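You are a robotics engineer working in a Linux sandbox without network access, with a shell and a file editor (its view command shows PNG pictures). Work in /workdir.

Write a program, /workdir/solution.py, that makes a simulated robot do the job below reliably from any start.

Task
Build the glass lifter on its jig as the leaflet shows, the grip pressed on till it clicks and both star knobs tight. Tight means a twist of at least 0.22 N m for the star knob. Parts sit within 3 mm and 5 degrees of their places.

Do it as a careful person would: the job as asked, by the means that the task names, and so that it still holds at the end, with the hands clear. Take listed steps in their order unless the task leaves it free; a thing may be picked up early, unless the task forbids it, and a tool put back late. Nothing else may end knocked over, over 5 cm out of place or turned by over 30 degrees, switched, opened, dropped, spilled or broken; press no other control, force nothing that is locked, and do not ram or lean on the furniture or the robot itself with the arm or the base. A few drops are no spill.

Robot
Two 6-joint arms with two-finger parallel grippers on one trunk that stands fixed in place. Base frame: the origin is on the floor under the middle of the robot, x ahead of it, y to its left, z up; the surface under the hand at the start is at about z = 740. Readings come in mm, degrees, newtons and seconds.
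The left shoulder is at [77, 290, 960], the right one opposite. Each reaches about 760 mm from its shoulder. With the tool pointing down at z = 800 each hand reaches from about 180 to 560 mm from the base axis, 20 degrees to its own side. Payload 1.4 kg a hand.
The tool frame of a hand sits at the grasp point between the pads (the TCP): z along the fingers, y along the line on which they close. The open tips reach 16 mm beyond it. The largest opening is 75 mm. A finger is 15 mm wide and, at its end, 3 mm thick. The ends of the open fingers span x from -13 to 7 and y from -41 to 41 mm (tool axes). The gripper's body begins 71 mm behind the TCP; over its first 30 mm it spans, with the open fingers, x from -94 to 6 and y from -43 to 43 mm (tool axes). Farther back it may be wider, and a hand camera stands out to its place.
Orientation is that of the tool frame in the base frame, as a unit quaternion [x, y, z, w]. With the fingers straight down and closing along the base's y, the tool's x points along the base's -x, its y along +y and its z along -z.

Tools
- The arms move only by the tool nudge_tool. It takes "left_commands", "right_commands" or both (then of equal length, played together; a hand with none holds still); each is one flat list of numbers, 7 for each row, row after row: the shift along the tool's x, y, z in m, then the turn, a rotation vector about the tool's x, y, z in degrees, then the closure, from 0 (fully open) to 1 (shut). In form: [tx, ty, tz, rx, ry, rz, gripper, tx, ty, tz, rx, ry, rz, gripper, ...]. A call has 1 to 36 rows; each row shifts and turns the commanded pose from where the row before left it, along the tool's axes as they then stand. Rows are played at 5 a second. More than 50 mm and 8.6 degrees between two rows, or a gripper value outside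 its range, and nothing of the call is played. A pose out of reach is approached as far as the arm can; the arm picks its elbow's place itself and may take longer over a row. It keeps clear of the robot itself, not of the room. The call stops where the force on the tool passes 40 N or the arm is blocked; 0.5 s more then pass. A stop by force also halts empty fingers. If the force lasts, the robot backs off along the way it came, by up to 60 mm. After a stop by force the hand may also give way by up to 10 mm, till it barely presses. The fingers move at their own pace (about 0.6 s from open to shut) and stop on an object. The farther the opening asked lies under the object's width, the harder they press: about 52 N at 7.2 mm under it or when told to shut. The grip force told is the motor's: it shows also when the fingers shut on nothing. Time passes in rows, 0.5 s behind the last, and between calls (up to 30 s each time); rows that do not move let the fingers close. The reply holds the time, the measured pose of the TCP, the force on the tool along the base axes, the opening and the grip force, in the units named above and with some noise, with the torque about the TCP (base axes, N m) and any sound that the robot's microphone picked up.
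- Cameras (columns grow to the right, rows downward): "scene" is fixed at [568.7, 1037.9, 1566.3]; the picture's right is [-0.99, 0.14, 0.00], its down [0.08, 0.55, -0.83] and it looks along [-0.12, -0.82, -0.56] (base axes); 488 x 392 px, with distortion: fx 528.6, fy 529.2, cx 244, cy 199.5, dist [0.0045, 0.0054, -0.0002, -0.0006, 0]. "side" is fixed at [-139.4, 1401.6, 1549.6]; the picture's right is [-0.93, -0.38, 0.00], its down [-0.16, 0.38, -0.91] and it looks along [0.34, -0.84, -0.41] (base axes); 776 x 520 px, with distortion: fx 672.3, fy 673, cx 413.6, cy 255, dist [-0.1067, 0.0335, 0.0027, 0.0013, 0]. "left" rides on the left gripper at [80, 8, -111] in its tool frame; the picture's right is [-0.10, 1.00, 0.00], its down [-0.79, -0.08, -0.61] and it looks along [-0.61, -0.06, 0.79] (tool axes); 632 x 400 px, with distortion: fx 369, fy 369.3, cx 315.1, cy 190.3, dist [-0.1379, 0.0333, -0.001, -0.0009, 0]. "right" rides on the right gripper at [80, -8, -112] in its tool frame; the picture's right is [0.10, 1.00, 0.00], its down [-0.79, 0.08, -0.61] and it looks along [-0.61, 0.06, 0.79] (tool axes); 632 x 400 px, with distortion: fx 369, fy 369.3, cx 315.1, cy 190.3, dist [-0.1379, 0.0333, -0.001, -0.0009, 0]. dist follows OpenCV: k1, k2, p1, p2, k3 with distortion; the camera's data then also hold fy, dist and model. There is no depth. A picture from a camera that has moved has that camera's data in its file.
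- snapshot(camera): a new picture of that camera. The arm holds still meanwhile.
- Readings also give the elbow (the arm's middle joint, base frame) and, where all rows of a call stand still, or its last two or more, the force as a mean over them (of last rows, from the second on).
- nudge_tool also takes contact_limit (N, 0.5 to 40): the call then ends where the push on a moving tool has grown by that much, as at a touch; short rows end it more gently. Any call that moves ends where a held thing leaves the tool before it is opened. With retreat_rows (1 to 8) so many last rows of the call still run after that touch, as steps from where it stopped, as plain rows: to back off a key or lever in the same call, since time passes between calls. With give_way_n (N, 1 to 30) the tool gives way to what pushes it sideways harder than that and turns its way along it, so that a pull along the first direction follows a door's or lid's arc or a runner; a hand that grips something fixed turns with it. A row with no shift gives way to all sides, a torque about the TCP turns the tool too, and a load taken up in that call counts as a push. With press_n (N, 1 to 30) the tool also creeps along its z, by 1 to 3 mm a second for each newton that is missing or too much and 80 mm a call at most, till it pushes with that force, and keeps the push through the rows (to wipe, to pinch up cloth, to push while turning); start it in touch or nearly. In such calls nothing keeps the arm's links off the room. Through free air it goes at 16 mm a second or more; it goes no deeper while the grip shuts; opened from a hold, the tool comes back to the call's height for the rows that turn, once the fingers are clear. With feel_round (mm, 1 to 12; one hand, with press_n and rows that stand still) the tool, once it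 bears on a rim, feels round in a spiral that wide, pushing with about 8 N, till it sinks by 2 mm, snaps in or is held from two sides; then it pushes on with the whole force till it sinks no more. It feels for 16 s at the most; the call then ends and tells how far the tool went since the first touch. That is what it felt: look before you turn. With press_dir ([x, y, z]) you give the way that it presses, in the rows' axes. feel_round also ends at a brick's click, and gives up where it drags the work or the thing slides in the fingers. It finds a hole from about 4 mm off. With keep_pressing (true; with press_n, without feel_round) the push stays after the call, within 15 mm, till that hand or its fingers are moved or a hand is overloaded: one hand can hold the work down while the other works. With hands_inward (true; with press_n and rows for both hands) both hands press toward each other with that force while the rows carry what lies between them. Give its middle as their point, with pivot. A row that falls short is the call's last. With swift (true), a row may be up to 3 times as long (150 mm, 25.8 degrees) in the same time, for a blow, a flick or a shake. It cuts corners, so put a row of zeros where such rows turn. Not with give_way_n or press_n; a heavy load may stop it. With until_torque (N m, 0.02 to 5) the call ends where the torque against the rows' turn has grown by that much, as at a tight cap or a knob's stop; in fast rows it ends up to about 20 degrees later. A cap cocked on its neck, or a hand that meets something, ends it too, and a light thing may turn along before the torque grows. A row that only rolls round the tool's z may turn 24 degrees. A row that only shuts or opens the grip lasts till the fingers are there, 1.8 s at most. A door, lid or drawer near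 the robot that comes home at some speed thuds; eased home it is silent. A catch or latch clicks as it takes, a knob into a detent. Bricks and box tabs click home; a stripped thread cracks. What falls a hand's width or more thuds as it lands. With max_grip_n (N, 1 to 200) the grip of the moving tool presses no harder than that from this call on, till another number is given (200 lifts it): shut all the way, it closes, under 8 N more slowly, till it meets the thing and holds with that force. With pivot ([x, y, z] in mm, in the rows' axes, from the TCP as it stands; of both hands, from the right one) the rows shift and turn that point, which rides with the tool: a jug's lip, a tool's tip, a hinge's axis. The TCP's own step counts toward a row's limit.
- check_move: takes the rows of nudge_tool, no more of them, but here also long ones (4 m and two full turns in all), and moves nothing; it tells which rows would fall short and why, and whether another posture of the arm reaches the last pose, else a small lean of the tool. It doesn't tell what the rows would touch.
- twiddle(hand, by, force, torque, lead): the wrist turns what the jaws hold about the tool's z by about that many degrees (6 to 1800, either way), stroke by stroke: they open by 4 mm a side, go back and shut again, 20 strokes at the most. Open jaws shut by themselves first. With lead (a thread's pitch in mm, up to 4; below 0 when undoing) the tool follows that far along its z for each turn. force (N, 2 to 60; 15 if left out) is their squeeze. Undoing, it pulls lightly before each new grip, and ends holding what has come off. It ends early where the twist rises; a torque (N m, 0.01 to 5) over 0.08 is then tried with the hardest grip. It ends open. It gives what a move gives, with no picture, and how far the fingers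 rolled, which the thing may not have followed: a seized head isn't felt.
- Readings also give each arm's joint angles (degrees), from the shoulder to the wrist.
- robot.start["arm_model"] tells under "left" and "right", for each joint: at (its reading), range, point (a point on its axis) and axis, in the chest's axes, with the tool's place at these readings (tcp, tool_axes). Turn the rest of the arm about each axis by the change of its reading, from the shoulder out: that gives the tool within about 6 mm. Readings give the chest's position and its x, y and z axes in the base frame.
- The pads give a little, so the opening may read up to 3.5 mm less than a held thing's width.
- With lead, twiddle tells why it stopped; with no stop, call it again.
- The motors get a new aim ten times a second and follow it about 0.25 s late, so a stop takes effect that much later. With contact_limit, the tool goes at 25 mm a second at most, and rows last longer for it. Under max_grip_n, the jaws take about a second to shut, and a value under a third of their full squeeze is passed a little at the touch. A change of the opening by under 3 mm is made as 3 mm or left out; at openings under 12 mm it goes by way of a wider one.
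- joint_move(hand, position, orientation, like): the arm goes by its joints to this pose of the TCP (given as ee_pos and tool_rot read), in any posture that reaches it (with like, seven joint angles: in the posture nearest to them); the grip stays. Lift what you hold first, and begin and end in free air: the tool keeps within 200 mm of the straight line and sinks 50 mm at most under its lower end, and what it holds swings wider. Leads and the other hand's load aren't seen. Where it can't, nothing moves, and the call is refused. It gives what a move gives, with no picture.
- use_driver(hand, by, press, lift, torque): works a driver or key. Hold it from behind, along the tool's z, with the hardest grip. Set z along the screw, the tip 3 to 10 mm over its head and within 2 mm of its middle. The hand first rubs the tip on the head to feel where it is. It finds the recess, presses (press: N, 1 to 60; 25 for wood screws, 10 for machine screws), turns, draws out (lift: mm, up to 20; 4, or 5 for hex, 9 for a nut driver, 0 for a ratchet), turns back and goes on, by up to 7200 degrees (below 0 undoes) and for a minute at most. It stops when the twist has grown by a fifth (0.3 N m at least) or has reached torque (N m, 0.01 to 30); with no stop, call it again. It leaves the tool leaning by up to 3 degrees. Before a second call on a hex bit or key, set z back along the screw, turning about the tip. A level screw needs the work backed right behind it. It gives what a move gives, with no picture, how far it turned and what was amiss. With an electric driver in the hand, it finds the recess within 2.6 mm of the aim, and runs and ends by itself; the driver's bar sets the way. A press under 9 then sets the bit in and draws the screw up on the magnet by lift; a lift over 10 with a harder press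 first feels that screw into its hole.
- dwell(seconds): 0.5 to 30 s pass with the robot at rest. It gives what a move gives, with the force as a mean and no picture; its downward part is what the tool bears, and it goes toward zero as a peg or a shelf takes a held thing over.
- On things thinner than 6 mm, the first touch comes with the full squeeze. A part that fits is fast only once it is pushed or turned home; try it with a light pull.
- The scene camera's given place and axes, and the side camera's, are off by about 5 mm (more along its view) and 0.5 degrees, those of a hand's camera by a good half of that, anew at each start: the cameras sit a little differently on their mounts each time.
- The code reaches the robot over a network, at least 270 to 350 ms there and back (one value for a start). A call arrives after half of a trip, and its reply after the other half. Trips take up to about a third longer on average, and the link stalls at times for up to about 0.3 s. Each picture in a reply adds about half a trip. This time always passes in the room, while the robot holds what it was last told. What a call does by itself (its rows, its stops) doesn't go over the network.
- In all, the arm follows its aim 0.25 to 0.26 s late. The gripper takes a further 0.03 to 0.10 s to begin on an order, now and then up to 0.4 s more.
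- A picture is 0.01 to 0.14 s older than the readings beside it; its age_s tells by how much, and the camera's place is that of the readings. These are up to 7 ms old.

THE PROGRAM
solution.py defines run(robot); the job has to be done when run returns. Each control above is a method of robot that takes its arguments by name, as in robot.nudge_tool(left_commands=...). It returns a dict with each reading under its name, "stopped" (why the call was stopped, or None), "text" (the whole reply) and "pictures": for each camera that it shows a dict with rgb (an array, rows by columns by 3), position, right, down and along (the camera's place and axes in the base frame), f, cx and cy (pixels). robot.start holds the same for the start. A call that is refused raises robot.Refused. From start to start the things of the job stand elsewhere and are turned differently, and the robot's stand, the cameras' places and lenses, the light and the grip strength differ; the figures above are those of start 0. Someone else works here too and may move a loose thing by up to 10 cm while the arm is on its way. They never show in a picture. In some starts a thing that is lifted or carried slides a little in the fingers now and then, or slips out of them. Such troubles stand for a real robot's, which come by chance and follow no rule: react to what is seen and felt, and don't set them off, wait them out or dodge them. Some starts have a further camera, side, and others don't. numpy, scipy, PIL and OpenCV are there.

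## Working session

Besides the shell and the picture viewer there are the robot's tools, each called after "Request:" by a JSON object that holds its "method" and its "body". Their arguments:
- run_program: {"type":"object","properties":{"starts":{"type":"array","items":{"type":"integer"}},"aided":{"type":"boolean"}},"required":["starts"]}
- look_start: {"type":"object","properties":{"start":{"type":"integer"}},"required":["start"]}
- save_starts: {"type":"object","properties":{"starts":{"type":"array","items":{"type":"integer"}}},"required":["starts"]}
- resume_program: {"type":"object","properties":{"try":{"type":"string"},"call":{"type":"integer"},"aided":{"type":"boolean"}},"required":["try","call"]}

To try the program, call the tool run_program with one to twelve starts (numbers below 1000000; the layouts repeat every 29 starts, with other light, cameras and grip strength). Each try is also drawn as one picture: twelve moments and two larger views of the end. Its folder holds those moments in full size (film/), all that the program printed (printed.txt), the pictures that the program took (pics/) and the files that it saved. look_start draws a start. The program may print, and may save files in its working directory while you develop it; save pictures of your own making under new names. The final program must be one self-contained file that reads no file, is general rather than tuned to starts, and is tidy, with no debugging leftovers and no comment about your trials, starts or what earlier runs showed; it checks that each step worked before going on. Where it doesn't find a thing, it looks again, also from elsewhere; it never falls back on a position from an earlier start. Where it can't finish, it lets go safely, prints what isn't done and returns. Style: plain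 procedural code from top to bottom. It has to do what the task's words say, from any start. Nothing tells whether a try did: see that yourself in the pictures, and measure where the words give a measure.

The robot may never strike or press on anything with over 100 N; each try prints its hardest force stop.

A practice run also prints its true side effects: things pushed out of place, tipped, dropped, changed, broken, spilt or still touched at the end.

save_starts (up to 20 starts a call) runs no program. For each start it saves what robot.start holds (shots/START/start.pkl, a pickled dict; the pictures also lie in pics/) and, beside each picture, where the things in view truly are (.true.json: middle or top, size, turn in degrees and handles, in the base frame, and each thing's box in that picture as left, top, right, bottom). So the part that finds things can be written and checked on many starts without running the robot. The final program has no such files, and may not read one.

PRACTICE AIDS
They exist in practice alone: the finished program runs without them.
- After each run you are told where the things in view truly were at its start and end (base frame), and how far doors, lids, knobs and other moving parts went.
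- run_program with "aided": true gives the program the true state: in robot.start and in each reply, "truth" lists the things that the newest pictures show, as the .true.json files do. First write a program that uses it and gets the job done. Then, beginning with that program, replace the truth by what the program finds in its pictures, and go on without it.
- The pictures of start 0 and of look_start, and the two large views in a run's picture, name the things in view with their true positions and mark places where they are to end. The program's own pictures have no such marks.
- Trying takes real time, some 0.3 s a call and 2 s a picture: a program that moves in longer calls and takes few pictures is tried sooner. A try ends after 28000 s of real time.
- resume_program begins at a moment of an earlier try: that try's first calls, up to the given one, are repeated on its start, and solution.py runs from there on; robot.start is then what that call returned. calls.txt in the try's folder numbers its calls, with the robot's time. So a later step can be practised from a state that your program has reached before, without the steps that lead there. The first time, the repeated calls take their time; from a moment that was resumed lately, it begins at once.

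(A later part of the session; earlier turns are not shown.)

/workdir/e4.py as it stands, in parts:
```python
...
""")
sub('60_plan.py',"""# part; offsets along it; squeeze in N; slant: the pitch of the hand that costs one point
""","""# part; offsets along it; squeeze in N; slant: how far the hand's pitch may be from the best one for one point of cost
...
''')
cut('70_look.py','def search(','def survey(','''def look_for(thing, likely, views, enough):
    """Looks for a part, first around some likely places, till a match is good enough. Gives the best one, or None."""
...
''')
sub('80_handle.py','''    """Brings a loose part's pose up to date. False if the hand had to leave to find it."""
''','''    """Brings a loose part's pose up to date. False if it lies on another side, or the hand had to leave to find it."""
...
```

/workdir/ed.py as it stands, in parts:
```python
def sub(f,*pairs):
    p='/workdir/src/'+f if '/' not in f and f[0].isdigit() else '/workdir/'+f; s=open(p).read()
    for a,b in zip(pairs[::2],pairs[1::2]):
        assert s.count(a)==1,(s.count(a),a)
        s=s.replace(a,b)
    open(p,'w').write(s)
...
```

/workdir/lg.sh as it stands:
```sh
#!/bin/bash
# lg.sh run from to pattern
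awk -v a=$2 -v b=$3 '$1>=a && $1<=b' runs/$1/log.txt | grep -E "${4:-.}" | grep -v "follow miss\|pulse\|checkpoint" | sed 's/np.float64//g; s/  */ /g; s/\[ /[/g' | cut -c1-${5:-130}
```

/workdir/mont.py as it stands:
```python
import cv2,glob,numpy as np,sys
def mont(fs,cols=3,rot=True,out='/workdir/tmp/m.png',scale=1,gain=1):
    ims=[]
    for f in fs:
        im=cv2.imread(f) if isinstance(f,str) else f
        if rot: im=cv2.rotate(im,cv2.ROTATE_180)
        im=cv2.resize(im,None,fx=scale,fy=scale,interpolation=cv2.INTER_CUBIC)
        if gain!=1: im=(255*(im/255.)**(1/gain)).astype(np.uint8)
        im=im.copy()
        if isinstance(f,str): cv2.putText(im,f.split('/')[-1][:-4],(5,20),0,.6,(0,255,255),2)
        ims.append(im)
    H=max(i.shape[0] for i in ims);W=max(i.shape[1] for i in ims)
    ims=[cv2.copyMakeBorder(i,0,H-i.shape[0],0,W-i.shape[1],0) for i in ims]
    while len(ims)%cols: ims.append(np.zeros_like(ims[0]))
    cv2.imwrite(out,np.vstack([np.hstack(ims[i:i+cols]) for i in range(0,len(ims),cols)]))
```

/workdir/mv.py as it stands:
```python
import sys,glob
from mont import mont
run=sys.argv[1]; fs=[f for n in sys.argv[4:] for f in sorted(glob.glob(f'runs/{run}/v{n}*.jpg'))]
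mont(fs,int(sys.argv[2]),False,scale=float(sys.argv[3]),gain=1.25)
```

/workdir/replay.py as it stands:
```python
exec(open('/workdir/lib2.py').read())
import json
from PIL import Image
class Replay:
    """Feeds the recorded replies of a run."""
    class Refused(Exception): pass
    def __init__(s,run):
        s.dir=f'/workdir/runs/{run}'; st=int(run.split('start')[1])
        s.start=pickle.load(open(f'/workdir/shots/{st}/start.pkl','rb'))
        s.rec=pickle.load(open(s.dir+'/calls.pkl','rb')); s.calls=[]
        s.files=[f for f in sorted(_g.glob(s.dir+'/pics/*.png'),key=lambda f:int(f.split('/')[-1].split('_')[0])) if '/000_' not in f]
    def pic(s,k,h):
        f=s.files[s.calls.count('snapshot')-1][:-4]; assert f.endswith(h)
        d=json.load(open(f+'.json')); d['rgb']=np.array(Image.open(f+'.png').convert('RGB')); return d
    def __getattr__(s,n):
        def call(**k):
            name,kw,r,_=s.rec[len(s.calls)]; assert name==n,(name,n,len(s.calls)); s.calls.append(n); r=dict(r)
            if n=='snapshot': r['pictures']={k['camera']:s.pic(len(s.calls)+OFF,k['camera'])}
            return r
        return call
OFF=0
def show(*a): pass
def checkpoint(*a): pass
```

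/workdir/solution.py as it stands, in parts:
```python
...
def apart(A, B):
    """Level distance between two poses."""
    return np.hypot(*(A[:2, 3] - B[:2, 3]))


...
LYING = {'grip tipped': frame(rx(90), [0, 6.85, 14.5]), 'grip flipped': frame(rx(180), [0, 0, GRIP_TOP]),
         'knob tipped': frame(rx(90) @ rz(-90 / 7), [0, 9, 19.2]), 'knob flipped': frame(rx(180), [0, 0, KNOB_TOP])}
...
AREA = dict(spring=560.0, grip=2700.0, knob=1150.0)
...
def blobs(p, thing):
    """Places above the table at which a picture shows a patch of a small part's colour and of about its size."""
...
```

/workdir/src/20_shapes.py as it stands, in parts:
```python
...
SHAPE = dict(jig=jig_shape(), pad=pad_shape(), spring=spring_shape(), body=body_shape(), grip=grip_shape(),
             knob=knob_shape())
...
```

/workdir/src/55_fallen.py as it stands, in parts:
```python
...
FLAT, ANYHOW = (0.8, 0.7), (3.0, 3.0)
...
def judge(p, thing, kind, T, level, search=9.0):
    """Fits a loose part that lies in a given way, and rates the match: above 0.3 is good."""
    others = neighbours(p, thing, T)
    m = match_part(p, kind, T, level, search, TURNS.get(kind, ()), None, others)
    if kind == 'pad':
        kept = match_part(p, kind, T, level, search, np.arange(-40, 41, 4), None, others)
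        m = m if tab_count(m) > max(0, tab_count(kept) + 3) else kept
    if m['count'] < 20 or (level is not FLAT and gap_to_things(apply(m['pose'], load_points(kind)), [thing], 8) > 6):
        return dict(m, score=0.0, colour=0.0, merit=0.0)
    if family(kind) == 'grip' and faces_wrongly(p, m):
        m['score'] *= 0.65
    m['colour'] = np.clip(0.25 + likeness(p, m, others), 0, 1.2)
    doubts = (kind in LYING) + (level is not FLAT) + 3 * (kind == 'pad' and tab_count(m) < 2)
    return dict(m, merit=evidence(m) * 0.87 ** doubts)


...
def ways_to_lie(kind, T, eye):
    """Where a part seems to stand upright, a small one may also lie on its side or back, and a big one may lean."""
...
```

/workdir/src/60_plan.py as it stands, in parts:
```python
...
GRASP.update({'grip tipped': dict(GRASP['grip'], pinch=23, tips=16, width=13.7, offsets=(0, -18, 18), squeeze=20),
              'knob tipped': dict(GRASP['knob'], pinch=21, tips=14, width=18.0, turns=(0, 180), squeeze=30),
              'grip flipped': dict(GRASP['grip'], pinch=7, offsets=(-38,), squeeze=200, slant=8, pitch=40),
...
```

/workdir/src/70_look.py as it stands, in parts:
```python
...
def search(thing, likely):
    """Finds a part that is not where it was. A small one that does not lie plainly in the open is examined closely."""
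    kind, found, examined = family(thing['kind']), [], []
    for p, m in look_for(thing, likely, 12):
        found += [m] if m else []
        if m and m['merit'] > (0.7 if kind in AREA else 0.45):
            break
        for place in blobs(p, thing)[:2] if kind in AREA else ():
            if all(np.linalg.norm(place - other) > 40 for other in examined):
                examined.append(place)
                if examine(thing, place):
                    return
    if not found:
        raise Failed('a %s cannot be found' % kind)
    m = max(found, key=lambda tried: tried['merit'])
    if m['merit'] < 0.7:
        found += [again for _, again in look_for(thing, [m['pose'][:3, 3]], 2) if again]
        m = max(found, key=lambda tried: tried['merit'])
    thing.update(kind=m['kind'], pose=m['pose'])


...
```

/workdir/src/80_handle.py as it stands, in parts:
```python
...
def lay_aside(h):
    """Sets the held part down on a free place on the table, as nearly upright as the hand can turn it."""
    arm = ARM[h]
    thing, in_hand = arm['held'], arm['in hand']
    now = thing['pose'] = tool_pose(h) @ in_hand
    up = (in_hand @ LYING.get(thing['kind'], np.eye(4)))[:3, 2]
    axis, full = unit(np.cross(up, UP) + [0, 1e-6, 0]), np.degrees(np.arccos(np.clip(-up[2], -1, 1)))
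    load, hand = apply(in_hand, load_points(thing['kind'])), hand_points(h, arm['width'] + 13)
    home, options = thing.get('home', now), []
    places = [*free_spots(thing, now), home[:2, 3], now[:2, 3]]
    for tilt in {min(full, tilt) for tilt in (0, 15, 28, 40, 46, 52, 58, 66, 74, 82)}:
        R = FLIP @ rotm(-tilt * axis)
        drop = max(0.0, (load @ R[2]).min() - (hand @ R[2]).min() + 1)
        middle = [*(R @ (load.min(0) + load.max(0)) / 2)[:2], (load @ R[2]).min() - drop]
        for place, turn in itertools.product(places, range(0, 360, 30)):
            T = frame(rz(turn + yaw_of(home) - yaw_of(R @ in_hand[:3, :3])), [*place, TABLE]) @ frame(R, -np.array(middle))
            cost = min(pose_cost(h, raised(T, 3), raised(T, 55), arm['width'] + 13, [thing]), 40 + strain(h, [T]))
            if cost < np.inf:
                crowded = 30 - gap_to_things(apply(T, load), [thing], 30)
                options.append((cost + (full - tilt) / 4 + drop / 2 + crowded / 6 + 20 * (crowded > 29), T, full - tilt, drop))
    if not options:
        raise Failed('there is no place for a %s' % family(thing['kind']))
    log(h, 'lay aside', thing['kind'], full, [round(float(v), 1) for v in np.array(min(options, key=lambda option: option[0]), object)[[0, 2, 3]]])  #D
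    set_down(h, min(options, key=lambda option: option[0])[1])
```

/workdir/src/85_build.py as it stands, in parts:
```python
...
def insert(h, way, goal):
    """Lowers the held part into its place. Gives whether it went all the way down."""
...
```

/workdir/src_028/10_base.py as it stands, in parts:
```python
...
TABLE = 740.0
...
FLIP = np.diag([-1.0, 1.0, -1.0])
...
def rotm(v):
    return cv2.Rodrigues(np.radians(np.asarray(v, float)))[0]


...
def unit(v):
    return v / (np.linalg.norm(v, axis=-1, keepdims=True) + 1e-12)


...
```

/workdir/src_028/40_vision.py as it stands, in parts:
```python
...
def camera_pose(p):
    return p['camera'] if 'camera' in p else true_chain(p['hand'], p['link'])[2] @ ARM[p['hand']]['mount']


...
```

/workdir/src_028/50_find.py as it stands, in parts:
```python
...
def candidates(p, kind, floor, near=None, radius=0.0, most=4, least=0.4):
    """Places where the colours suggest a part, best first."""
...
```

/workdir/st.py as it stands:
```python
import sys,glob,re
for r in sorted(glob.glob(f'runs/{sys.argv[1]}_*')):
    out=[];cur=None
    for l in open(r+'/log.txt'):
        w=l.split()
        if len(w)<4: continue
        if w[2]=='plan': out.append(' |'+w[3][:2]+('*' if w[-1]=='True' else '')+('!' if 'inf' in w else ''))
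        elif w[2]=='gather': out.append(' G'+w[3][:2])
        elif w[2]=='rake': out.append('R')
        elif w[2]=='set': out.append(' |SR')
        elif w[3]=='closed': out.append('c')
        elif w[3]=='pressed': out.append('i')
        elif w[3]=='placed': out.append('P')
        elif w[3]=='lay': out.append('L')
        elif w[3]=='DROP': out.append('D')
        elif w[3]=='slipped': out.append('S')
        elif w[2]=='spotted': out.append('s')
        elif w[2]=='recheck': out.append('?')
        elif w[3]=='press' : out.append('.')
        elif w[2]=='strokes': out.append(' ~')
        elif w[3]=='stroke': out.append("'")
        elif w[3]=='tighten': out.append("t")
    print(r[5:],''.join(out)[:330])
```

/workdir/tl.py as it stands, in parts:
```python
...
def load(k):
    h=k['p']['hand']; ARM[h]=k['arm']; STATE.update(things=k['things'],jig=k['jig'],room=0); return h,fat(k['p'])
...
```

```bash
cd /workdir; for r in 031_start127 032_start128; do ./lg.sh $r 0 9999 "set right|lay aside|closed|##|bulk|rake|plan|poor|look " 105 | head -30; echo; done
```

```text
 5 720.9 set right knob flipped 0.28 right 40.0
 7 728.7 recheck poor knob flipped 0.74 53 0.53
 7 728.7 right look knob flipped [0.01 -0.36 2.48 -0.44 0.26 -1.5 ] 0.74 53
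 9 733.8 recheck poor knob flipped 0.66 48 0.29
 9 733.8 right look knob flipped [0.29 -1.75 2.64 -0.44 0.33 -1.29] 0.66 48
 12 742.3 right closed 40.0 error [-0.23 0.05 0.21 0.03 -0.45 -0.04] after [-0.25 0.05 0.21 0.03 -0.45 -0
 13 745.1 right lay aside knob flipped 139.55 [22.8, 87.5, 1.4]
 21 767.6 recheck poor knob 0.0 16 0.0
 23 776.1 plan knob -1 0.16 right 0.0 False
 25 782.6 right look knob [-0.03 0.15 4.47 0.1 0.32 -0.38] 0.83 120
 27 786.6 right look knob [1.95 -0.27 1.22 0.17 -0.41 -0.11] 0.86 124
 33 798.5 right closed 40.3 error [-0.18 -0.04 0.14 0.09 0.26 -0.21] after [-0.32 -0.05 -0.08 0.09 0.26 -
 59 849.4 ## mounted [-118.44 0.29 41.19]
 60 855.6 ## time 855.6

 5 1153.9 set right knob tipped 0.01 left 0.0
 7 1160.5 recheck poor knob tipped 0.83 58 0.79
 7 1160.5 left look knob tipped [-1.36 4.11 -0.14 0.42 0.02 -1.3 ] 0.83 58
 9 1165.4 recheck poor knob tipped 0.84 58 0.8
 9 1165.4 left look knob tipped [-2.34 2.29 -0.19 0.27 0.02 -1. ] 0.84 58
 14 1177.5 left closed 17.9 error [-0.7 -0.55 0.11 -0.1 -0.11 0.01] after [-0.73 -0.54 0.12 -0.1 -0.12 0.
 15 1180.3 left lay aside knob tipped 90.1 [9.1, 16.1, 9.6]
 23 1204.8 recheck poor knob 0.0 15 0.0
 86 1413.4 plan knob 1 0.45 left 0.0 False
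 88 1420.0 recheck poor knob 0.8 112 0.85
 88 1420.0 left look knob [-0.69 -5.11 0.7 0.22 -0.08 -0.08] 0.8 112
 90 1425.7 left look knob [1.11 -4.25 0.7 0.33 -0.1 0.26] 0.82 109
 97 1439.3 left closed 39.8 error [0.58 -0.01 0.86 0.15 0.19 0.47] after [0.41 -0.02 0.77 0.15 0.18 0.47]
129 1504.1 ## mounted [119.91 0.41 40.92]
130 1511.2 ## time 1511.2
```

```bash
cd /workdir; ./lg.sh 032_start128 15 88 "spotted|examined|poor" 115; rm -f tmp/m.png; python mv.py 032_start128 3 0.52 019 020 023 025 027 035 036 037 | tail -1; ls runs/032_start128 | grep -E "^v0[12]"| tr '\n' ' '
```

```text
 23 1204.8 recheck poor knob 0.0 15 0.0
 34 1239.8 examined [292.19 352.61 757. ] [[-0.2, -0.2, 1.0], [-0.1, 0.7, 0.7], [0.4, -0.6, 0.7], [-0.4, -0.6, 0.7]
 42 1263.7 examined [310.46 296.08 757. ] [[0.2, -0.1, 1.0], [-0.3, 0.7, 0.7], [-0.4, -0.6, 0.7], [-0.5, -0.0, 0.9]
 44 1268.2 spotted knob flipped [422.58 283.96 739.68] 0.3 0.73 0.59
 52 1295.3 examined [418.63 281.52 757. ] [[-0.3, -0.0, 1.0], [0.2, 0.7, 0.7], [0.1, -0.7, 0.7], [-0.5, 0.5, 0.7]] 
 54 1299.4 spotted knob [418.4 280.89 740.2 ] 0.11 0.74 0.66
 78 1383.8 spotted knob [418.9 281.09 740.05] 0.22 0.75 0.65
 84 1407.2 spotted knob [418.74 284. 740.17] 0.21 0.81 0.81
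 86 1413.4 spotted knob flipped [423.9 283.01 739.88] 0.28 0.74 0.59
 88 1420.0 recheck poor knob 0.8 112 0.85
v020_down.jpg v023_look_knob.jpg v025_search.jpg v027_examine.jpg v027_nojig.jpg v029_examine.jpg v029_jig.jpg 
```

View /workdir/tmp/m.png

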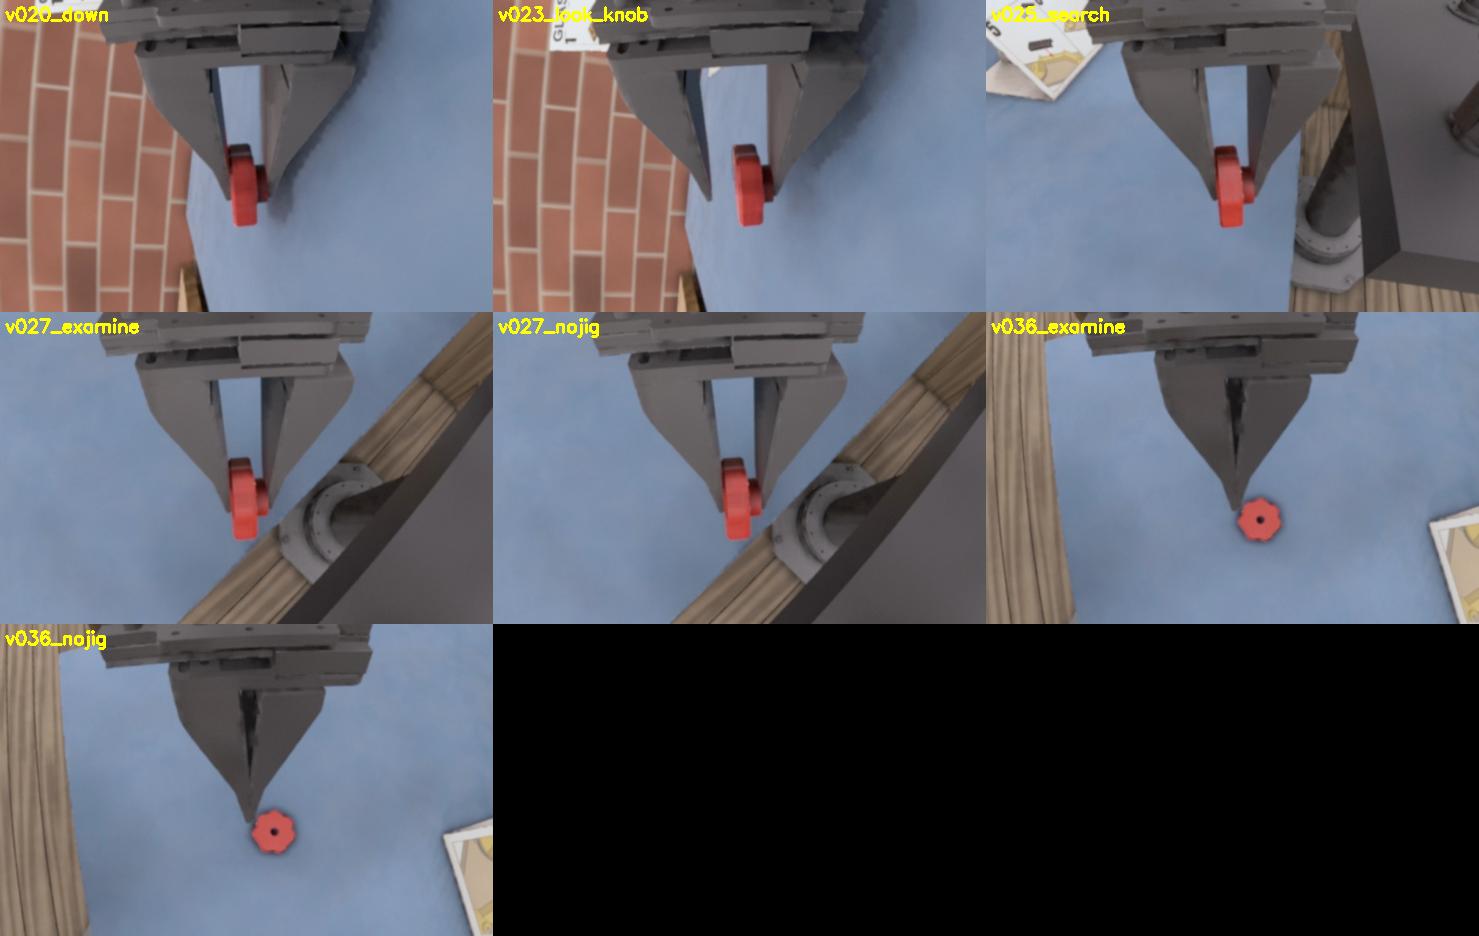

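```bash
cd /workdir; python - <<'E'
import sys; sys.path.insert(0,'/workdir')
from ed import *
sub('60_plan.py',"pinch=21, tips=14, width=18.0","pinch=26, tips=21, width=18.0")
sub('80_handle.py',"""        R = FLIP @ rotm(-tilt * axis)
""","""        R = FLIP @ rotm(-tilt * axis)
        if abs(R[2, 1]) > 0.85:
            continue
""")
sub('80_handle.py','''as nearly upright as the hand can turn it."""''','''as nearly upright as the hand can turn it without one
    finger coming to lie under it."""''')
E
python build.py m_c.py; cat > t66.py <<'E'
exec(open('tl.py').read())
def log(*a): pass
def both(p,th,T):
    eye=camera_pose(p)[:3,3]; r={}
    for kind,pose,level in ways_to_lie('knob',T,eye):
        if kind=='knob tipped': continue
        m=judge(p,th,kind,pose,level); r[kind]=m
    return r
rows=[]
for run in sorted(glob.glob('runs/028_*'))+['runs/031_start127','runs/032_start128']:
    n=0
    for k in pickle.load(open(run+'/kept.pkl','rb')):
        if k['name'] in('look_knob','look_knob flipped','search') and n<10:
            h,p=load(k)
            for th in k['things']:
                if th['kind'] in('knob','knob flipped') and 'mounted' not in th:
                    c=candidates(p,'knob',TABLE,th['pose'][:3,3],60,1,0.4)
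                    if c:
                        r=both(p,th,c[0][0]); a,b=r['knob'],r['knob flipped']; ray=unit(c[0][0][:3,3]-camera_pose(p)[:3,3])
                        if max(a['merit'],b['merit'])>0.3:
                            n+=1; rows.append((run[5:],k['call'],th['kind'],round(a['score'],2),round(b['score'],2),round(float(a['merit']),2),round(float(b['merit']),2),int(np.degrees(np.arccos(-ray[2]))),int(a['T'][2,3])))
print(len(rows))
for r in rows:
    if r[6]>r[5]-0.25 or r[2]!='knob': print(*r)
E
python t66.py
```

```text
Traceback (most recent call last):
  File "/workdir/t66.py", line 19, in <module>
    r=both(p,th,c[0][0]); a,b=r['knob'],r['knob flipped']; ray=unit(c[0][0][:3,3]-camera_pose(p)[:3,3])
  File "/workdir/t66.py", line 7, in both
    m=judge(p,th,kind,pose,level); r[kind]=m
  File "/workdir/src/55_fallen.py", line 50, in judge
    others = neighbours(p, thing, T)
  File "/workdir/src/55_fallen.py", line 21, in neighbours
    return [(camera @ other['pose'], SHAPE[other['kind']]) for other in STATE['things']
                                     ~~~~~^^^^^^^^^^^^^^^
KeyError: 'spring tipped'
```

```bash
cd /workdir; cat >> tl.py <<'E'
for _k in ('spring tipped','spring stray','grip stray','knob stray'): SHAPE.setdefault(_k,SHAPE[_k.split()[0]])
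E
python t66.py
```

```text
118
028_start119 117 knob 0.88 0.82 0.98 0.74 46 400
028_start119 147 knob 0.87 0.85 0.9 0.77 49 409
028_start119 198 knob 0.85 0.8 0.88 0.69 48 378
028_start119 222 knob 0.83 0.8 0.85 0.69 48 376
028_start119 247 knob 0.82 0.8 0.8 0.68 48 377
028_start119 251 knob 0.81 0.8 0.82 0.71 48 374
028_start119 287 knob 0.86 0.78 0.89 0.65 48 376
028_start119 291 knob 0.86 0.8 0.86 0.66 48 376
028_start119 315 knob 0.79 0.8 0.76 0.69 48 376
028_start122 220 knob 0.78 0.75 0.71 0.56 52 431
028_start123 377 knob flipped 0.47 0.78 0.03 0.64 61 194
028_start123 379 knob flipped 0.62 0.97 0.37 1.04 35 330
028_start123 381 knob flipped 0.48 0.81 0.06 0.66 58 189
028_start123 383 knob flipped 0.64 0.98 0.42 1.04 35 330
028_start123 385 knob flipped 0.44 0.78 0.0 0.65 58 189
028_start123 387 knob flipped 0.65 0.95 0.46 1.01 35 330
028_start123 389 knob flipped 0.43 0.81 0.0 0.73 58 189
028_start125 217 knob 0.9 0.86 1.04 0.84 50 346
028_start125 306 knob 0.78 0.73 0.77 0.61 22 206
028_start126 130 knob 0.85 0.85 0.8 0.71 60 516
028_start126 146 knob 0.88 0.83 0.99 0.79 39 362
028_start126 334 knob 0.81 0.83 0.78 0.73 43 401
028_start126 383 knob 0.71 0.71 0.61 0.56 20 308
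028_start127 95 knob 0.84 0.81 0.74 0.61 50 395
028_start127 281 knob flipped 0.58 0.84 0.29 0.79 34 337
028_start127 283 knob flipped 0.42 0.72 0.0 0.42 60 206
028_start127 285 knob flipped 0.59 0.86 0.31 0.84 34 336
028_start127 289 knob flipped 0.62 0.86 0.39 0.81 34 336
028_start127 291 knob flipped 0.38 0.75 0.0 0.45 60 207
028_start127 293 knob flipped 0.64 0.85 0.42 0.79 34 337
028_start127 299 knob flipped 0.61 0.88 0.35 0.86 39 348
028_start128 278 knob 0.78 0.86 0.59 0.65 59 462
028_start130 239 knob 0.91 0.85 1.03 0.79 55 449
028_start130 349 knob flipped 0.44 0.94 0.0 1.05 60 198
028_start130 351 knob flipped 0.36 0.95 0.0 0.99 64 166
028_start130 366 knob 0.84 0.8 0.85 0.68 34 332
028_start132 108 knob 0.87 0.88 0.76 0.68 55 488
028_start133 117 knob 0.75 0.78 0.48 0.43 37 372
028_start133 256 knob 0.79 0.75 0.72 0.58 42 354
028_start133 344 knob 0.8 0.74 0.8 0.58 44 339
028_start133 344 knob 0.77 0.68 0.39 0.24 63 446
028_start133 493 knob 0.82 0.77 0.7 0.54 42 356
028_start134 260 knob 0.91 0.83 0.87 0.64 51 430
028_start135 304 knob 0.77 0.85 0.62 0.7 54 457
028_start135 306 knob flipped 0.35 0.96 0.0 1.07 58 189
028_start135 308 knob flipped 0.35 0.81 0.0 0.71 63 180
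031_start127 7 knob flipped 0.41 0.7 0.0 0.45 61 208
031_start127 23 knob 0.78 0.73 0.75 0.57 34 329
032_start128 63 knob 0.89 0.84 0.92 0.73 53 456
032_start128 66 knob 0.85 0.85 0.88 0.76 54 449
```

```bash
cd /workdir; python - <<'E'
import sys; sys.path.insert(0,'/workdir')
from ed import *
sub('55_fallen.py',"doubts = (kind in LYING) + (level is not FLAT) + 3","doubts = (kind in LYING) + 1.5 * (kind == 'knob flipped') + (level is not FLAT) + 3")
sub('70_look.py',"""        if m and m['merit'] > (0.7 if kind in AREA else 0.45):
            break
        for place in blobs(p, thing)[:2] if kind in AREA else ():
""","""        if m and (m['merit'] > (0.7 if kind in AREA else 0.45) or any(apart(m['pose'], o['pose']) < 8 for o in found[:-1])):
            break
        for place in blobs(p, thing)[:2] if kind in AREA and not m else ():
""")
E
python build.py m_c.py; python -c "import ast;ast.parse(open('solution.py').read())"; cp -r src src_034
```

```text
(no output)
```

Request:
{"method": "run_program", "body": {"starts": [20,21,22,23,24,25,26,27,28,161,149,156]}}

```text
start 20: the program ran to its end; ended at 1556 s after 579 calls; force stops 0; side effects: none; picture: runs/034_start20/film.png
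truly, at the start (base frame, mm): suction pad middle [389.0, 214.0, 763.0], turned -105.0 degrees; coil spring middle [326.0, 338.0, 747.0], turned -126.0 degrees; suction pad middle [418.0, -320.0, 763.0], turned -69.0 degrees; coil spring middle [491.0, -435.0, 747.0], turned 83.0 degrees; lifter body middle [339.0, -62.0, 766.0], turned -87.0 degrees; handle grip middle [689.0, -347.0, 747.0], turned -151.0 degrees; star knob middle [575.0, 257.0, 749.0], turned 116.0 degrees; star knob middle [598.0, -186.0, 749.0], turned -99.0 degrees
truly, at the end (base frame, mm): suction pad middle [505.0, 45.0, 775.0], turned 90.0 degrees; coil spring middle [505.0, 39.0, 766.0], turned -172.0 degrees; suction pad middle [505.0, -207.0, 775.0], turned -91.0 degrees; coil spring middle [505.0, -201.0, 766.0], turned 79.0 degrees; lifter body middle [505.0, -81.0, 785.0], turned -90.0 degrees; handle grip middle [505.0, -81.0, 805.0], turned -90.0 degrees; star knob middle [505.0, 38.0, 794.0], turned 64.0 degrees; star knob middle [505.0, -201.0, 794.0], turned -132.0 degrees
The glass lifter is built: the grip has clicked and both knobs are tight.
time 1555.8

start 21: the program ran to its end; ended at 1503 s after 521 calls; force stops 0; side effects: none; picture: runs/034_start21/film.png
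truly, at the start (base frame, mm): suction pad middle [290.0, 219.0, 763.0], turned 33.0 degrees; coil spring middle [351.0, 115.0, 747.0], turned 14.0 degrees; suction pad middle [303.0, -451.0, 763.0], turned -92.0 degrees; coil spring middle [349.0, -341.0, 747.0], turned 114.0 degrees; lifter body middle [293.0, -96.0, 766.0], turned -85.0 degrees; handle grip middle [691.0, -359.0, 747.0], turned 125.0 degrees; star knob middle [538.0, 244.0, 749.0], turned -156.0 degrees; star knob middle [503.0, -370.0, 749.0], turned 128.0 degrees; leaflet middle [706.0, -3.0, 873.0], turned -98.0 degrees
truly, at the end (base frame, mm): suction pad middle [455.0, 46.0, 775.0], turned 89.0 degrees; coil spring middle [455.0, 41.0, 766.0], turned -63.0 degrees; suction pad middle [456.0, -207.0, 775.0], turned -92.0 degrees; coil spring middle [455.0, -202.0, 766.0], turned 111.0 degrees; lifter body middle [456.0, -81.0, 785.0], turned -90.0 degrees; handle grip middle [456.0, -81.0, 805.0], turned -90.0 degrees; star knob middle [455.0, 40.0, 794.0], turned 162.0 degrees; star knob middle [456.0, -201.0, 794.0], turned 92.0 degrees
The glass lifter is built: the grip has clicked and both knobs are tight.
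time 1502.8

start 22: the program ran to its end; ended at 1445 s after 525 calls; force stops 0; side effects: none; picture: runs/034_start22/film.png
truly, at the start (base frame, mm): suction pad middle [441.0, 258.0, 763.0], turned -115.0 degrees; coil spring middle [709.0, 219.0, 747.0], turned -161.0 degrees; suction pad middle [341.0, -305.0, 763.0], turned -15.0 degrees; coil spring middle [579.0, -326.0, 747.0], turned 76.0 degrees; lifter body middle [335.0, -43.0, 766.0], turned 82.0 degrees; handle grip middle [622.0, -180.0, 747.0], turned 72.0 degrees; star knob middle [543.0, 227.0, 749.0], turned -95.0 degrees; star knob middle [455.0, -336.0, 749.0], turned -110.0 degrees
truly, at the end (base frame, mm): suction pad middle [503.0, 97.0, 775.0], turned 87.0 degrees; coil spring middle [502.0, 91.0, 766.0], turned -165.0 degrees; suction pad middle [505.0, -157.0, 775.0], turned -91.0 degrees; coil spring middle [505.0, -151.0, 766.0], turned 74.0 degrees; lifter body middle [504.0, -30.0, 785.0], turned 91.0 degrees; handle grip middle [504.0, -30.0, 805.0], turned 91.0 degrees; star knob middle [503.0, 90.0, 794.0], turned -135.0 degrees; star knob middle [505.0, -150.0, 794.0], turned 163.0 degrees
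The glass lifter is built: the grip has clicked and both knobs are tight.
time 1445.3

start 23: the program ran to its end; ended at 1932 s after 743 calls; force stops 0; side effects: none; picture: runs/034_start23/film.png
truly, at the start (base frame, mm): suction pad middle [659.0, 152.0, 763.0], turned -73.0 degrees; coil spring middle [557.0, 165.0, 747.0], turned 152.0 degrees; suction pad middle [478.0, -416.0, 763.0], turned 138.0 degrees; coil spring middle [333.0, -368.0, 747.0], turned -93.0 degrees; lifter body middle [324.0, 76.0, 766.0], turned 87.0 degrees; handle grip middle [637.0, -485.0, 747.0], turned 72.0 degrees; star knob middle [425.0, 189.0, 749.0], turned -76.0 degrees; star knob middle [365.0, -202.0, 749.0], turned -50.0 degrees
truly, at the end (base frame, mm): suction pad middle [505.0, -3.0, 775.0], turned 89.0 degrees; coil spring middle [505.0, -10.0, 766.0], turned 133.0 degrees; suction pad middle [505.0, -256.0, 775.0], turned -91.0 degrees; lifter body middle [505.0, -129.0, 785.0], turned 90.0 degrees; handle grip middle [505.0, -129.0, 805.0], turned -90.0 degrees; star knob middle [505.0, -9.0, 794.0], turned -129.0 degrees; star knob middle [505.0, -249.0, 794.0], turned 130.0 degrees
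slipped spring 0.0 [ 331.04 -366.69  787.01] [ 376.11 -349.29  823.33]
found spring [ 350.25 -362.74  740.09] 0.23
slipped body 0.0 [317.47  75.18 784.55] [317.11  74.79 815.87]
found body [317.88  76.84 740.19] 0.31
slipped knob 0.0 [ 362.76 -199.83  793.26] [ 396.19 -211.14  832.91]
found knob flipped [ 399.32 -197.58  739.99] 0.1
The glass lifter is built: the grip has clicked and both knobs are tight.
time 1931.5

start 24: the program ran to its end; ended at 1688 s after 628 calls; force stops 0; side effects: none; picture: runs/034_start24/film.png
truly, at the start (base frame, mm): suction pad middle [392.0, 311.0, 763.0], turned 158.0 degrees; coil spring middle [569.0, 325.0, 747.0], turned 134.0 degrees; suction pad middle [356.0, -355.0, 763.0], turned -33.0 degrees; coil spring middle [577.0, -74.0, 747.0], turned 57.0 degrees; lifter body middle [297.0, -86.0, 766.0], turned -90.0 degrees; handle grip middle [493.0, -463.0, 747.0], turned -167.0 degrees; star knob middle [592.0, 185.0, 749.0], turned -172.0 degrees; star knob middle [361.0, -493.0, 749.0], turned 58.0 degrees
truly, at the end (base frame, mm): suction pad middle [453.0, 48.0, 775.0], turned 86.0 degrees; coil spring middle [452.0, 42.0, 766.0], turned 130.0 degrees; suction pad middle [455.0, -205.0, 775.0], turned -91.0 degrees; coil spring middle [455.0, -200.0, 766.0], turned 23.0 degrees; lifter body middle [454.0, -79.0, 785.0], turned -89.0 degrees; handle grip middle [454.0, -79.0, 805.0], turned -89.0 degrees; star knob middle [452.0, 41.0, 794.0], turned 130.0 degrees; star knob middle [455.0, -199.0, 794.0], turned 35.0 degrees
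slipped pad 0.0 [423.17 293.99 793.23] [484.66 133.93 812.16]
found pad [482.35 177.89 740.43] 0.44
The glass lifter is built: the grip has clicked and both knobs are tight.
time 1687.4

start 25: the program ran to its end; ended at 1412 s after 520 calls; force stops 0; side effects: none; picture: runs/034_start25/film.png
truly, at the start (base frame, mm): suction pad middle [464.0, 317.0, 763.0], turned 91.0 degrees; coil spring middle [530.0, 118.0, 747.0], turned 44.0 degrees; suction pad middle [371.0, -498.0, 763.0], turned -64.0 degrees; coil spring middle [627.0, -229.0, 747.0], turned -132.0 degrees; lifter body middle [342.0, -162.0, 766.0], turned -89.0 degrees; handle grip middle [647.0, -416.0, 747.0], turned 49.0 degrees; star knob middle [592.0, 113.0, 749.0], turned -37.0 degrees; star knob middle [490.0, -402.0, 749.0], turned -48.0 degrees
truly, at the end (base frame, mm): suction pad middle [404.0, -25.0, 769.0], turned 130.0 degrees; coil spring middle [410.0, -28.0, 761.0], turned 113.0 degrees; suction pad middle [503.0, -257.0, 781.0], turned -69.0 degrees; coil spring middle [500.0, -252.0, 771.0], turned -125.0 degrees; lifter body middle [454.0, -141.0, 787.0], turned -67.0 degrees; handle grip middle [453.0, -140.0, 807.0], turned -67.0 degrees; star knob middle [404.0, -30.0, 795.0], turned -69.0 degrees; star knob middle [500.0, -251.0, 799.0], turned -57.0 degrees
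carry failed: a pose is out of reach
slipped knob 39.8 [489.35  -0.29 864.28] [489.35  -0.29 864.28]
awry [ 1.71  1.66  0.37  0.63 -8.95  1.91] 0.89
Not finished: a knob cannot be found. Not mounted: knob.
time 1411.5

start 26: the program ran to its end; ended at 276 s after 74 calls; force stops 0; side effects: none; picture: runs/034_start26/film.png
truly, at the start (base frame, mm): suction pad middle [481.0, 386.0, 763.0], turned -25.0 degrees; coil spring middle [648.0, 33.0, 747.0], turned -57.0 degrees; suction pad middle [441.0, -430.0, 763.0], turned -89.0 degrees; coil spring middle [355.0, -346.0, 747.0], turned 4.0 degrees; lifter body middle [356.0, -145.0, 766.0], turned -93.0 degrees; handle grip middle [569.0, -340.0, 747.0], turned 1.0 degrees; star knob middle [556.0, 172.0, 749.0], turned -66.0 degrees; star knob middle [710.0, -339.0, 749.0], turned 140.0 degrees
truly, at the end (base frame, mm): suction pad middle [481.0, 386.0, 763.0], turned -25.0 degrees; coil spring middle [648.0, 33.0, 747.0], turned -57.0 degrees; suction pad middle [494.0, -273.0, 793.0], turned -28.0 degrees; coil spring middle [355.0, -346.0, 747.0], turned 4.0 degrees; lifter body middle [356.0, -145.0, 766.0], turned -93.0 degrees; handle grip middle [581.0, -329.0, 747.0], turned -9.0 degrees; star knob middle [556.0, 172.0, 749.0], turned -66.0 degrees; star knob middle [710.0, -339.0, 749.0], turned 140.0 degrees
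slipped pad 0.0 [ 432.76 -417.44  787.99] [ 495.86 -200.96  814.49]
Not finished: a pad cannot be found. Not mounted: pad, pad, spring, spring, body, grip, knob, knob.
time 276.3

start 27: the program ran to its end; ended at 1429 s after 508 calls; force stops 0; side effects: none; picture: runs/034_start27/film.png
truly, at the start (base frame, mm): suction pad middle [311.0, 270.0, 763.0], turned 85.0 degrees; coil spring middle [434.0, 321.0, 747.0], turned -82.0 degrees; suction pad middle [375.0, -255.0, 763.0], turned -100.0 degrees; coil spring middle [423.0, -380.0, 747.0], turned -92.0 degrees; lifter body middle [307.0, 11.0, 766.0], turned -91.0 degrees; handle grip middle [519.0, -360.0, 747.0], turned -16.0 degrees; star knob middle [554.0, 190.0, 749.0], turned 108.0 degrees; star knob middle [682.0, -298.0, 749.0], turned 38.0 degrees; leaflet middle [722.0, 131.0, 873.0], turned -83.0 degrees
truly, at the end (base frame, mm): suction pad middle [454.0, 148.0, 775.0], turned 89.0 degrees; coil spring middle [452.0, 141.0, 766.0], turned -83.0 degrees; suction pad middle [455.0, -105.0, 775.0], turned -91.0 degrees; coil spring middle [456.0, -100.0, 766.0], turned -93.0 degrees; lifter body middle [454.0, 21.0, 785.0], turned -90.0 degrees; handle grip middle [454.0, 21.0, 805.0], turned 90.0 degrees; star knob middle [454.0, 141.0, 794.0], turned 71.0 degrees; star knob middle [455.0, -99.0, 794.0], turned 8.0 degrees
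The glass lifter is built: the grip has clicked and both knobs are tight.
time 1428.4

start 28: the program ran to its end; ended at 1791 s after 676 calls; force stops 0; side effects: none; picture: runs/034_start28/film.png
truly, at the start (base frame, mm): suction pad middle [336.0, 422.0, 763.0], turned -121.0 degrees; coil spring middle [306.0, 278.0, 747.0], turned -126.0 degrees; suction pad middle [256.0, -300.0, 763.0], turned -118.0 degrees; coil spring middle [355.0, -381.0, 747.0], turned -19.0 degrees; lifter body middle [271.0, -27.0, 766.0], turned -78.0 degrees; handle grip middle [479.0, -354.0, 747.0], turned 11.0 degrees; star knob middle [407.0, 297.0, 749.0], turned -68.0 degrees; star knob middle [500.0, 4.0, 749.0], turned -35.0 degrees
truly, at the end (base frame, mm): suction pad middle [403.0, 147.0, 775.0], turned 87.0 degrees; coil spring middle [402.0, 141.0, 766.0], turned -144.0 degrees; suction pad middle [405.0, -105.0, 775.0], turned -91.0 degrees; coil spring middle [404.0, -98.0, 766.0], turned -18.0 degrees; lifter body middle [404.0, 21.0, 785.0], turned -90.0 degrees; handle grip middle [404.0, 21.0, 805.0], turned 91.0 degrees; star knob middle [403.0, 141.0, 794.0], turned -113.0 degrees; star knob middle [405.0, -98.0, 794.0], turned -104.0 degrees
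slipped spring 0.0 [292.09 286.35 786.56] [355.14 216.19 839.46]
found spring [344.02 255.45 739.77] 0.12
The glass lifter is built: the grip has clicked and both knobs are tight.
time 1791.2

start 161: the program ran to its end; ended at 1649 s after 614 calls; force stops 0; side effects: none; picture: runs/034_start161/film.png
truly, at the start (base frame, mm): suction pad middle [417.0, 344.0, 763.0], turned 179.0 degrees; coil spring middle [495.0, 192.0, 747.0], turned 9.0 degrees; suction pad middle [429.0, -367.0, 763.0], turned 90.0 degrees; coil spring middle [352.0, -458.0, 747.0], turned 18.0 degrees; lifter body middle [350.0, -121.0, 766.0], turned -92.0 degrees; handle grip middle [771.0, -379.0, 747.0], turned 27.0 degrees; star knob middle [648.0, 263.0, 749.0], turned 79.0 degrees; star knob middle [676.0, -485.0, 749.0], turned -123.0 degrees
truly, at the end (base frame, mm): suction pad middle [504.0, 47.0, 775.0], turned 87.0 degrees; coil spring middle [504.0, 40.0, 766.0], turned 69.0 degrees; suction pad middle [504.0, -207.0, 775.0], turned -90.0 degrees; lifter body middle [504.0, -80.0, 785.0], turned -90.0 degrees; handle grip middle [504.0, -80.0, 805.0], turned 90.0 degrees; star knob middle [503.0, 40.0, 794.0], turned 9.0 degrees; star knob middle [504.0, -200.0, 794.0], turned -146.0 degrees
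slipped pad 0.0 [390.85 347.19 790.67] [475.07 238.44 808.28]
found pad [468.57 267.02 738.85] 0.62
The glass lifter is built: the grip has clicked and both knobs are tight.
time 1649.0

start 149: the program ran to its end; ended at 1480 s after 548 calls; force stops 0; side effects: none; picture: runs/034_start149/film.png
truly, at the start (base frame, mm): suction pad middle [322.0, 336.0, 763.0], turned -139.0 degrees; coil spring middle [597.0, 110.0, 747.0], turned -178.0 degrees; suction pad middle [324.0, -245.0, 763.0], turned -84.0 degrees; coil spring middle [550.0, -147.0, 747.0], turned 5.0 degrees; lifter body middle [301.0, 1.0, 766.0], turned -84.0 degrees; handle grip middle [436.0, -439.0, 747.0], turned 6.0 degrees; star knob middle [514.0, 320.0, 749.0], turned -49.0 degrees; star knob middle [518.0, -318.0, 749.0], turned -130.0 degrees
truly, at the end (base frame, mm): suction pad middle [453.0, 98.0, 775.0], turned 87.0 degrees; coil spring middle [452.0, 91.0, 766.0], turned -165.0 degrees; suction pad middle [455.0, -156.0, 775.0], turned -91.0 degrees; coil spring middle [454.0, -150.0, 766.0], turned -10.0 degrees; lifter body middle [454.0, -29.0, 785.0], turned -89.0 degrees; handle grip middle [454.0, -29.0, 805.0], turned 91.0 degrees; star knob middle [453.0, 91.0, 794.0], turned -98.0 degrees; star knob middle [455.0, -149.0, 794.0], turned -100.0 degrees
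The glass lifter is built: the grip has clicked and both knobs are tight.
time 1479.6

start 156: the program ran to its end; ended at 1408 s after 518 calls; force stops 0; side effects: none; picture: runs/034_start156/film.png
truly, at the start (base frame, mm): suction pad middle [378.0, 249.0, 763.0], turned 175.0 degrees; coil spring middle [532.0, 191.0, 747.0], turned -163.0 degrees; suction pad middle [321.0, -450.0, 763.0], turned -142.0 degrees; coil spring middle [659.0, -401.0, 747.0], turned -169.0 degrees; lifter body middle [367.0, -80.0, 766.0], turned -90.0 degrees; handle grip middle [575.0, -348.0, 747.0], turned -123.0 degrees; star knob middle [630.0, 322.0, 749.0], turned -10.0 degrees; star knob middle [456.0, -427.0, 749.0], turned -140.0 degrees
truly, at the end (base frame, mm): suction pad middle [503.0, 47.0, 775.0], turned 86.0 degrees; coil spring middle [501.0, 41.0, 766.0], turned -149.0 degrees; suction pad middle [505.0, -206.0, 775.0], turned -91.0 degrees; coil spring middle [504.0, -199.0, 766.0], turned -154.0 degrees; lifter body middle [504.0, -79.0, 785.0], turned -89.0 degrees; handle grip middle [504.0, -79.0, 805.0], turned -89.0 degrees; star knob middle [503.0, 41.0, 794.0], turned -94.0 degrees; star knob middle [505.0, -200.0, 794.0], turned 152.0 degrees
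The glass lifter is built: the grip has clicked and both knobs are tight.
time 1407.4
```

```bash
cd /workdir; python st.py 034; n=$(grep "checkpoint tight0" runs/034_start25/log.txt | awk '{print $1}'); echo $n; ./lg.sh 034_start25 $((n-8)) $((n+48)) "." 135 | grep -v "route" | head -70
```

```text
034_start149  |paciiP |paciP |spciP |spciP |bociP |grciP.... |knciiP ~''''''''''''''tttttt |kn??ciiP ~''''''''''''''ttttt ~'tttt
034_start156  |paciP |paciP |spciP |sp??ciP |bociP |grciP.... |knciiP ~''''''''''''''ttttt |knciiP ~'''''''''''''tttttttttt ~'tttt
034_start161  GgrR??s |pacSs |paciP |paciP |sp??ciP |spciP |bociP |grciP.... |knciiP ~'''''''''''''tttttt |kn*c |kn?ciiP ~''''''''''''''ttttt ~'ttttt
034_start20  |paciP |paciP |spciP |sp?ciP |bociP |gr*c |grciP.... |knciiP ~''''''''''''''''tttttttttt'ttttttttt |knciiiiP ~''''''''''''''ttttt ~'ttttt
034_start21 s |paciP |paciP |sp?ciP |spciP |bociP |gr*?c |grciP.... |knciiP ~''''''''''''''ttttttt |knciiP ~''''''''''''''ttttttt ~'tttt
034_start22  |paciP |paciP |spciP |sp?ciP |bociP |grciP.... |knciiP ~'''''''''''''ttttttt |knciiP ~'''''''''''''tttttt ~'tttt
034_start23  GgrR? GgrR? |paciP |pa*c |paciP |sp??cSs |sp??ciP |sp?ciP |bocSs |bociP |grciP.... |kn?cSs |SR??cL?s |knciiiiiiiiiP ~''''''''''''''''''tttttttttt |knciiP ~''''''''''''''ttttt ~'ttttt
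034_start24  |paciP |pacSsss |paciiP |spciP |spciP |bociP |grciiP... |knciiP ~'''''''''''''tttttt |knciiiiiiiP ~'''''''''''''tttt ~'tttt
034_start25  |paciP |paciP |spciP |spciP |bociP |gr*??c |grciP... |kn?ciiP ~''''''''''''''tttt |knciiP |kncSL?
034_start26  |pacS
034_start27  |paciP |paciP |spciP |spciP |bociP |grciP... |knciiP ~''''''''''''''tttttt |kn*c |knciiP ~'''''''''''''tttttt ~'ttttt
034_start28 s |paciP |paciP |sp??cSs |spciP |sp??ciP |bociP |grciP |grciP.... |knciiP ~'''''''''''''ttttt |knciiiiiiiiiL |knciiP ~'''''''''''''tttttt ~'tttt
379
372 997.2 right tighten 0.5 0.06 0.26 40.1
373 998.8 right tighten 0.65 0.32 0.37 40.1
374 1000.5 right tighten 0.8 0.42 0.47 40.1
375 1002.1 right tighten 0.95 0.79 0.65 40.1
379 1010.9 plan knob 1 2.57 left 16.0 False
382 1024.6 left look knob [1.39 1.51 -0.44 0.06 0.06 -0.12] 0.87 113
384 1028.2 left look knob [3.13 2.39 -1.05 0.09 0.09 0.17] 0.92 122
391 1041.8 left closed 40.5 error [1.47 -0.01 0.62 0.73 0.05 -0.01] after [-0.3 0.12 0.46 0.71 -0.23 0. ]
393 1044.6 left held knob 40.5 [-2.06 -0.24 1.61 0.1 -0.69 -0.17] 0.91 102
393 1044.6 left best turn 0.62
395 1049.4 left held knob 40.5 [-0. -0.02 0.03 0.03 0.12 0. ] 0.94 105
395 1049.4 left jig [-0.77 -2.22 -1.62 1.07 -0.21 0.17] 0.76 605
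395 1049.4 left work [0.17 -0.4 -0.02 -0.01 0. -0.18] 0.72 484
395 1049.4 left bring 0 [7.73 -7.07 -15.5 -0.69 -0.68 0.04]
398 1056.4 left held knob 40.5 [-0.01 0. 0. 0.02 0.07 0.02] 0.94 104
398 1056.4 left jig [-1.16 -3.46 0.42 0.79 -0.26 0.26] 0.73 555
398 1056.4 left work [0.37 -0.45 -0.05 -0.01 0.01 -0.25] 0.68 448
398 1056.4 left bring 1 [1.87 -1.41 4.67 -0.21 -0.9 0.16]
401 1060.3 left held knob 40.5 [-0.01 -0.01 0. 0.03 0.06 0.01] 0.95 104
401 1060.3 left jig [-0.55 -2.48 -2.44 0.92 -0.28 0.18] 0.73 560
401 1060.3 left work [0.15 -0.41 -0.02 -0.02 -0. -0.22] 0.72 460
401 1060.3 left bring 2 [-0.43 0.17 -3.23 0.36 -0.1 -0.06]
402 1064.9 left insert [0.76 -0.22 -6.17 0.27 -0.22 0.03] [1.3, -2.1, 5.3]
403 1066.8 left pressed [1.35 -0.62 -5.16 0.2 -0.33 0.03] [0.4, 0.5, 2.8]
403 1066.8 left gauge -0.34 [-0.44 -0.59 -0.68]
404 1069.7 left best turn 0.8
406 1071.8 left held knob 40.5 [-0.01 0.02 0.01 0.03 0.04 0.02] 0.94 103
406 1071.8 left jig [-0.95 -1.14 -2.08 1.18 -0.28 0.08] 0.73 575
406 1071.8 left work [0.13 -0.32 -0.02 -0.02 -0.01 -0.16] 0.71 471
406 1071.8 left bring 0 [1.36 -2.34 -15.14 0.43 0.84 0.15]
409 1078.9 left held knob 40.5 [0.03 0.01 -0.01 0.03 -0.01 0.01] 0.94 103
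409 1078.9 left jig [-1.45 -2.41 -0.56 0.9 -0.23 0.11] 0.75 558
409 1078.9 left work [0.26 -0.43 -0.05 -0.01 0.02 -0.21] 0.72 444
409 1078.9 left bring 1 [4.29 -2.96 2.17 -0.42 -1.07 0.1 ]
416 1088.8 left held knob 40.5 [-0.01 -0. -0.01 0.03 0.02 0. ] 0.93 102
416 1088.8 left jig [-1.86 -2.69 -1.72 1.05 -0.28 0.1 ] 0.74 554
416 1088.8 left work [0.12 -0.42 -0.04 -0.02 0. -0.2 ] 0.73 460
416 1088.8 left bring 2 [0.89 -0.93 0.06 -0.14 -0.64 0.1 ]
423 1099.5 left held knob 40.5 [-0.01 0.01 0. 0.03 0.02 0. ] 0.93 102
423 1099.5 left jig [-1.55 -1.72 -5.81 1.4 -0.57 -0.02] 0.75 547
423 1099.5 left work [0.09 -0.22 -0.01 -0.02 -0.01 -0.17] 0.73 456
423 1099.5 left bring 3 [-4.04 2.21 -6.19 0.32 -0.18 -0.17]
```

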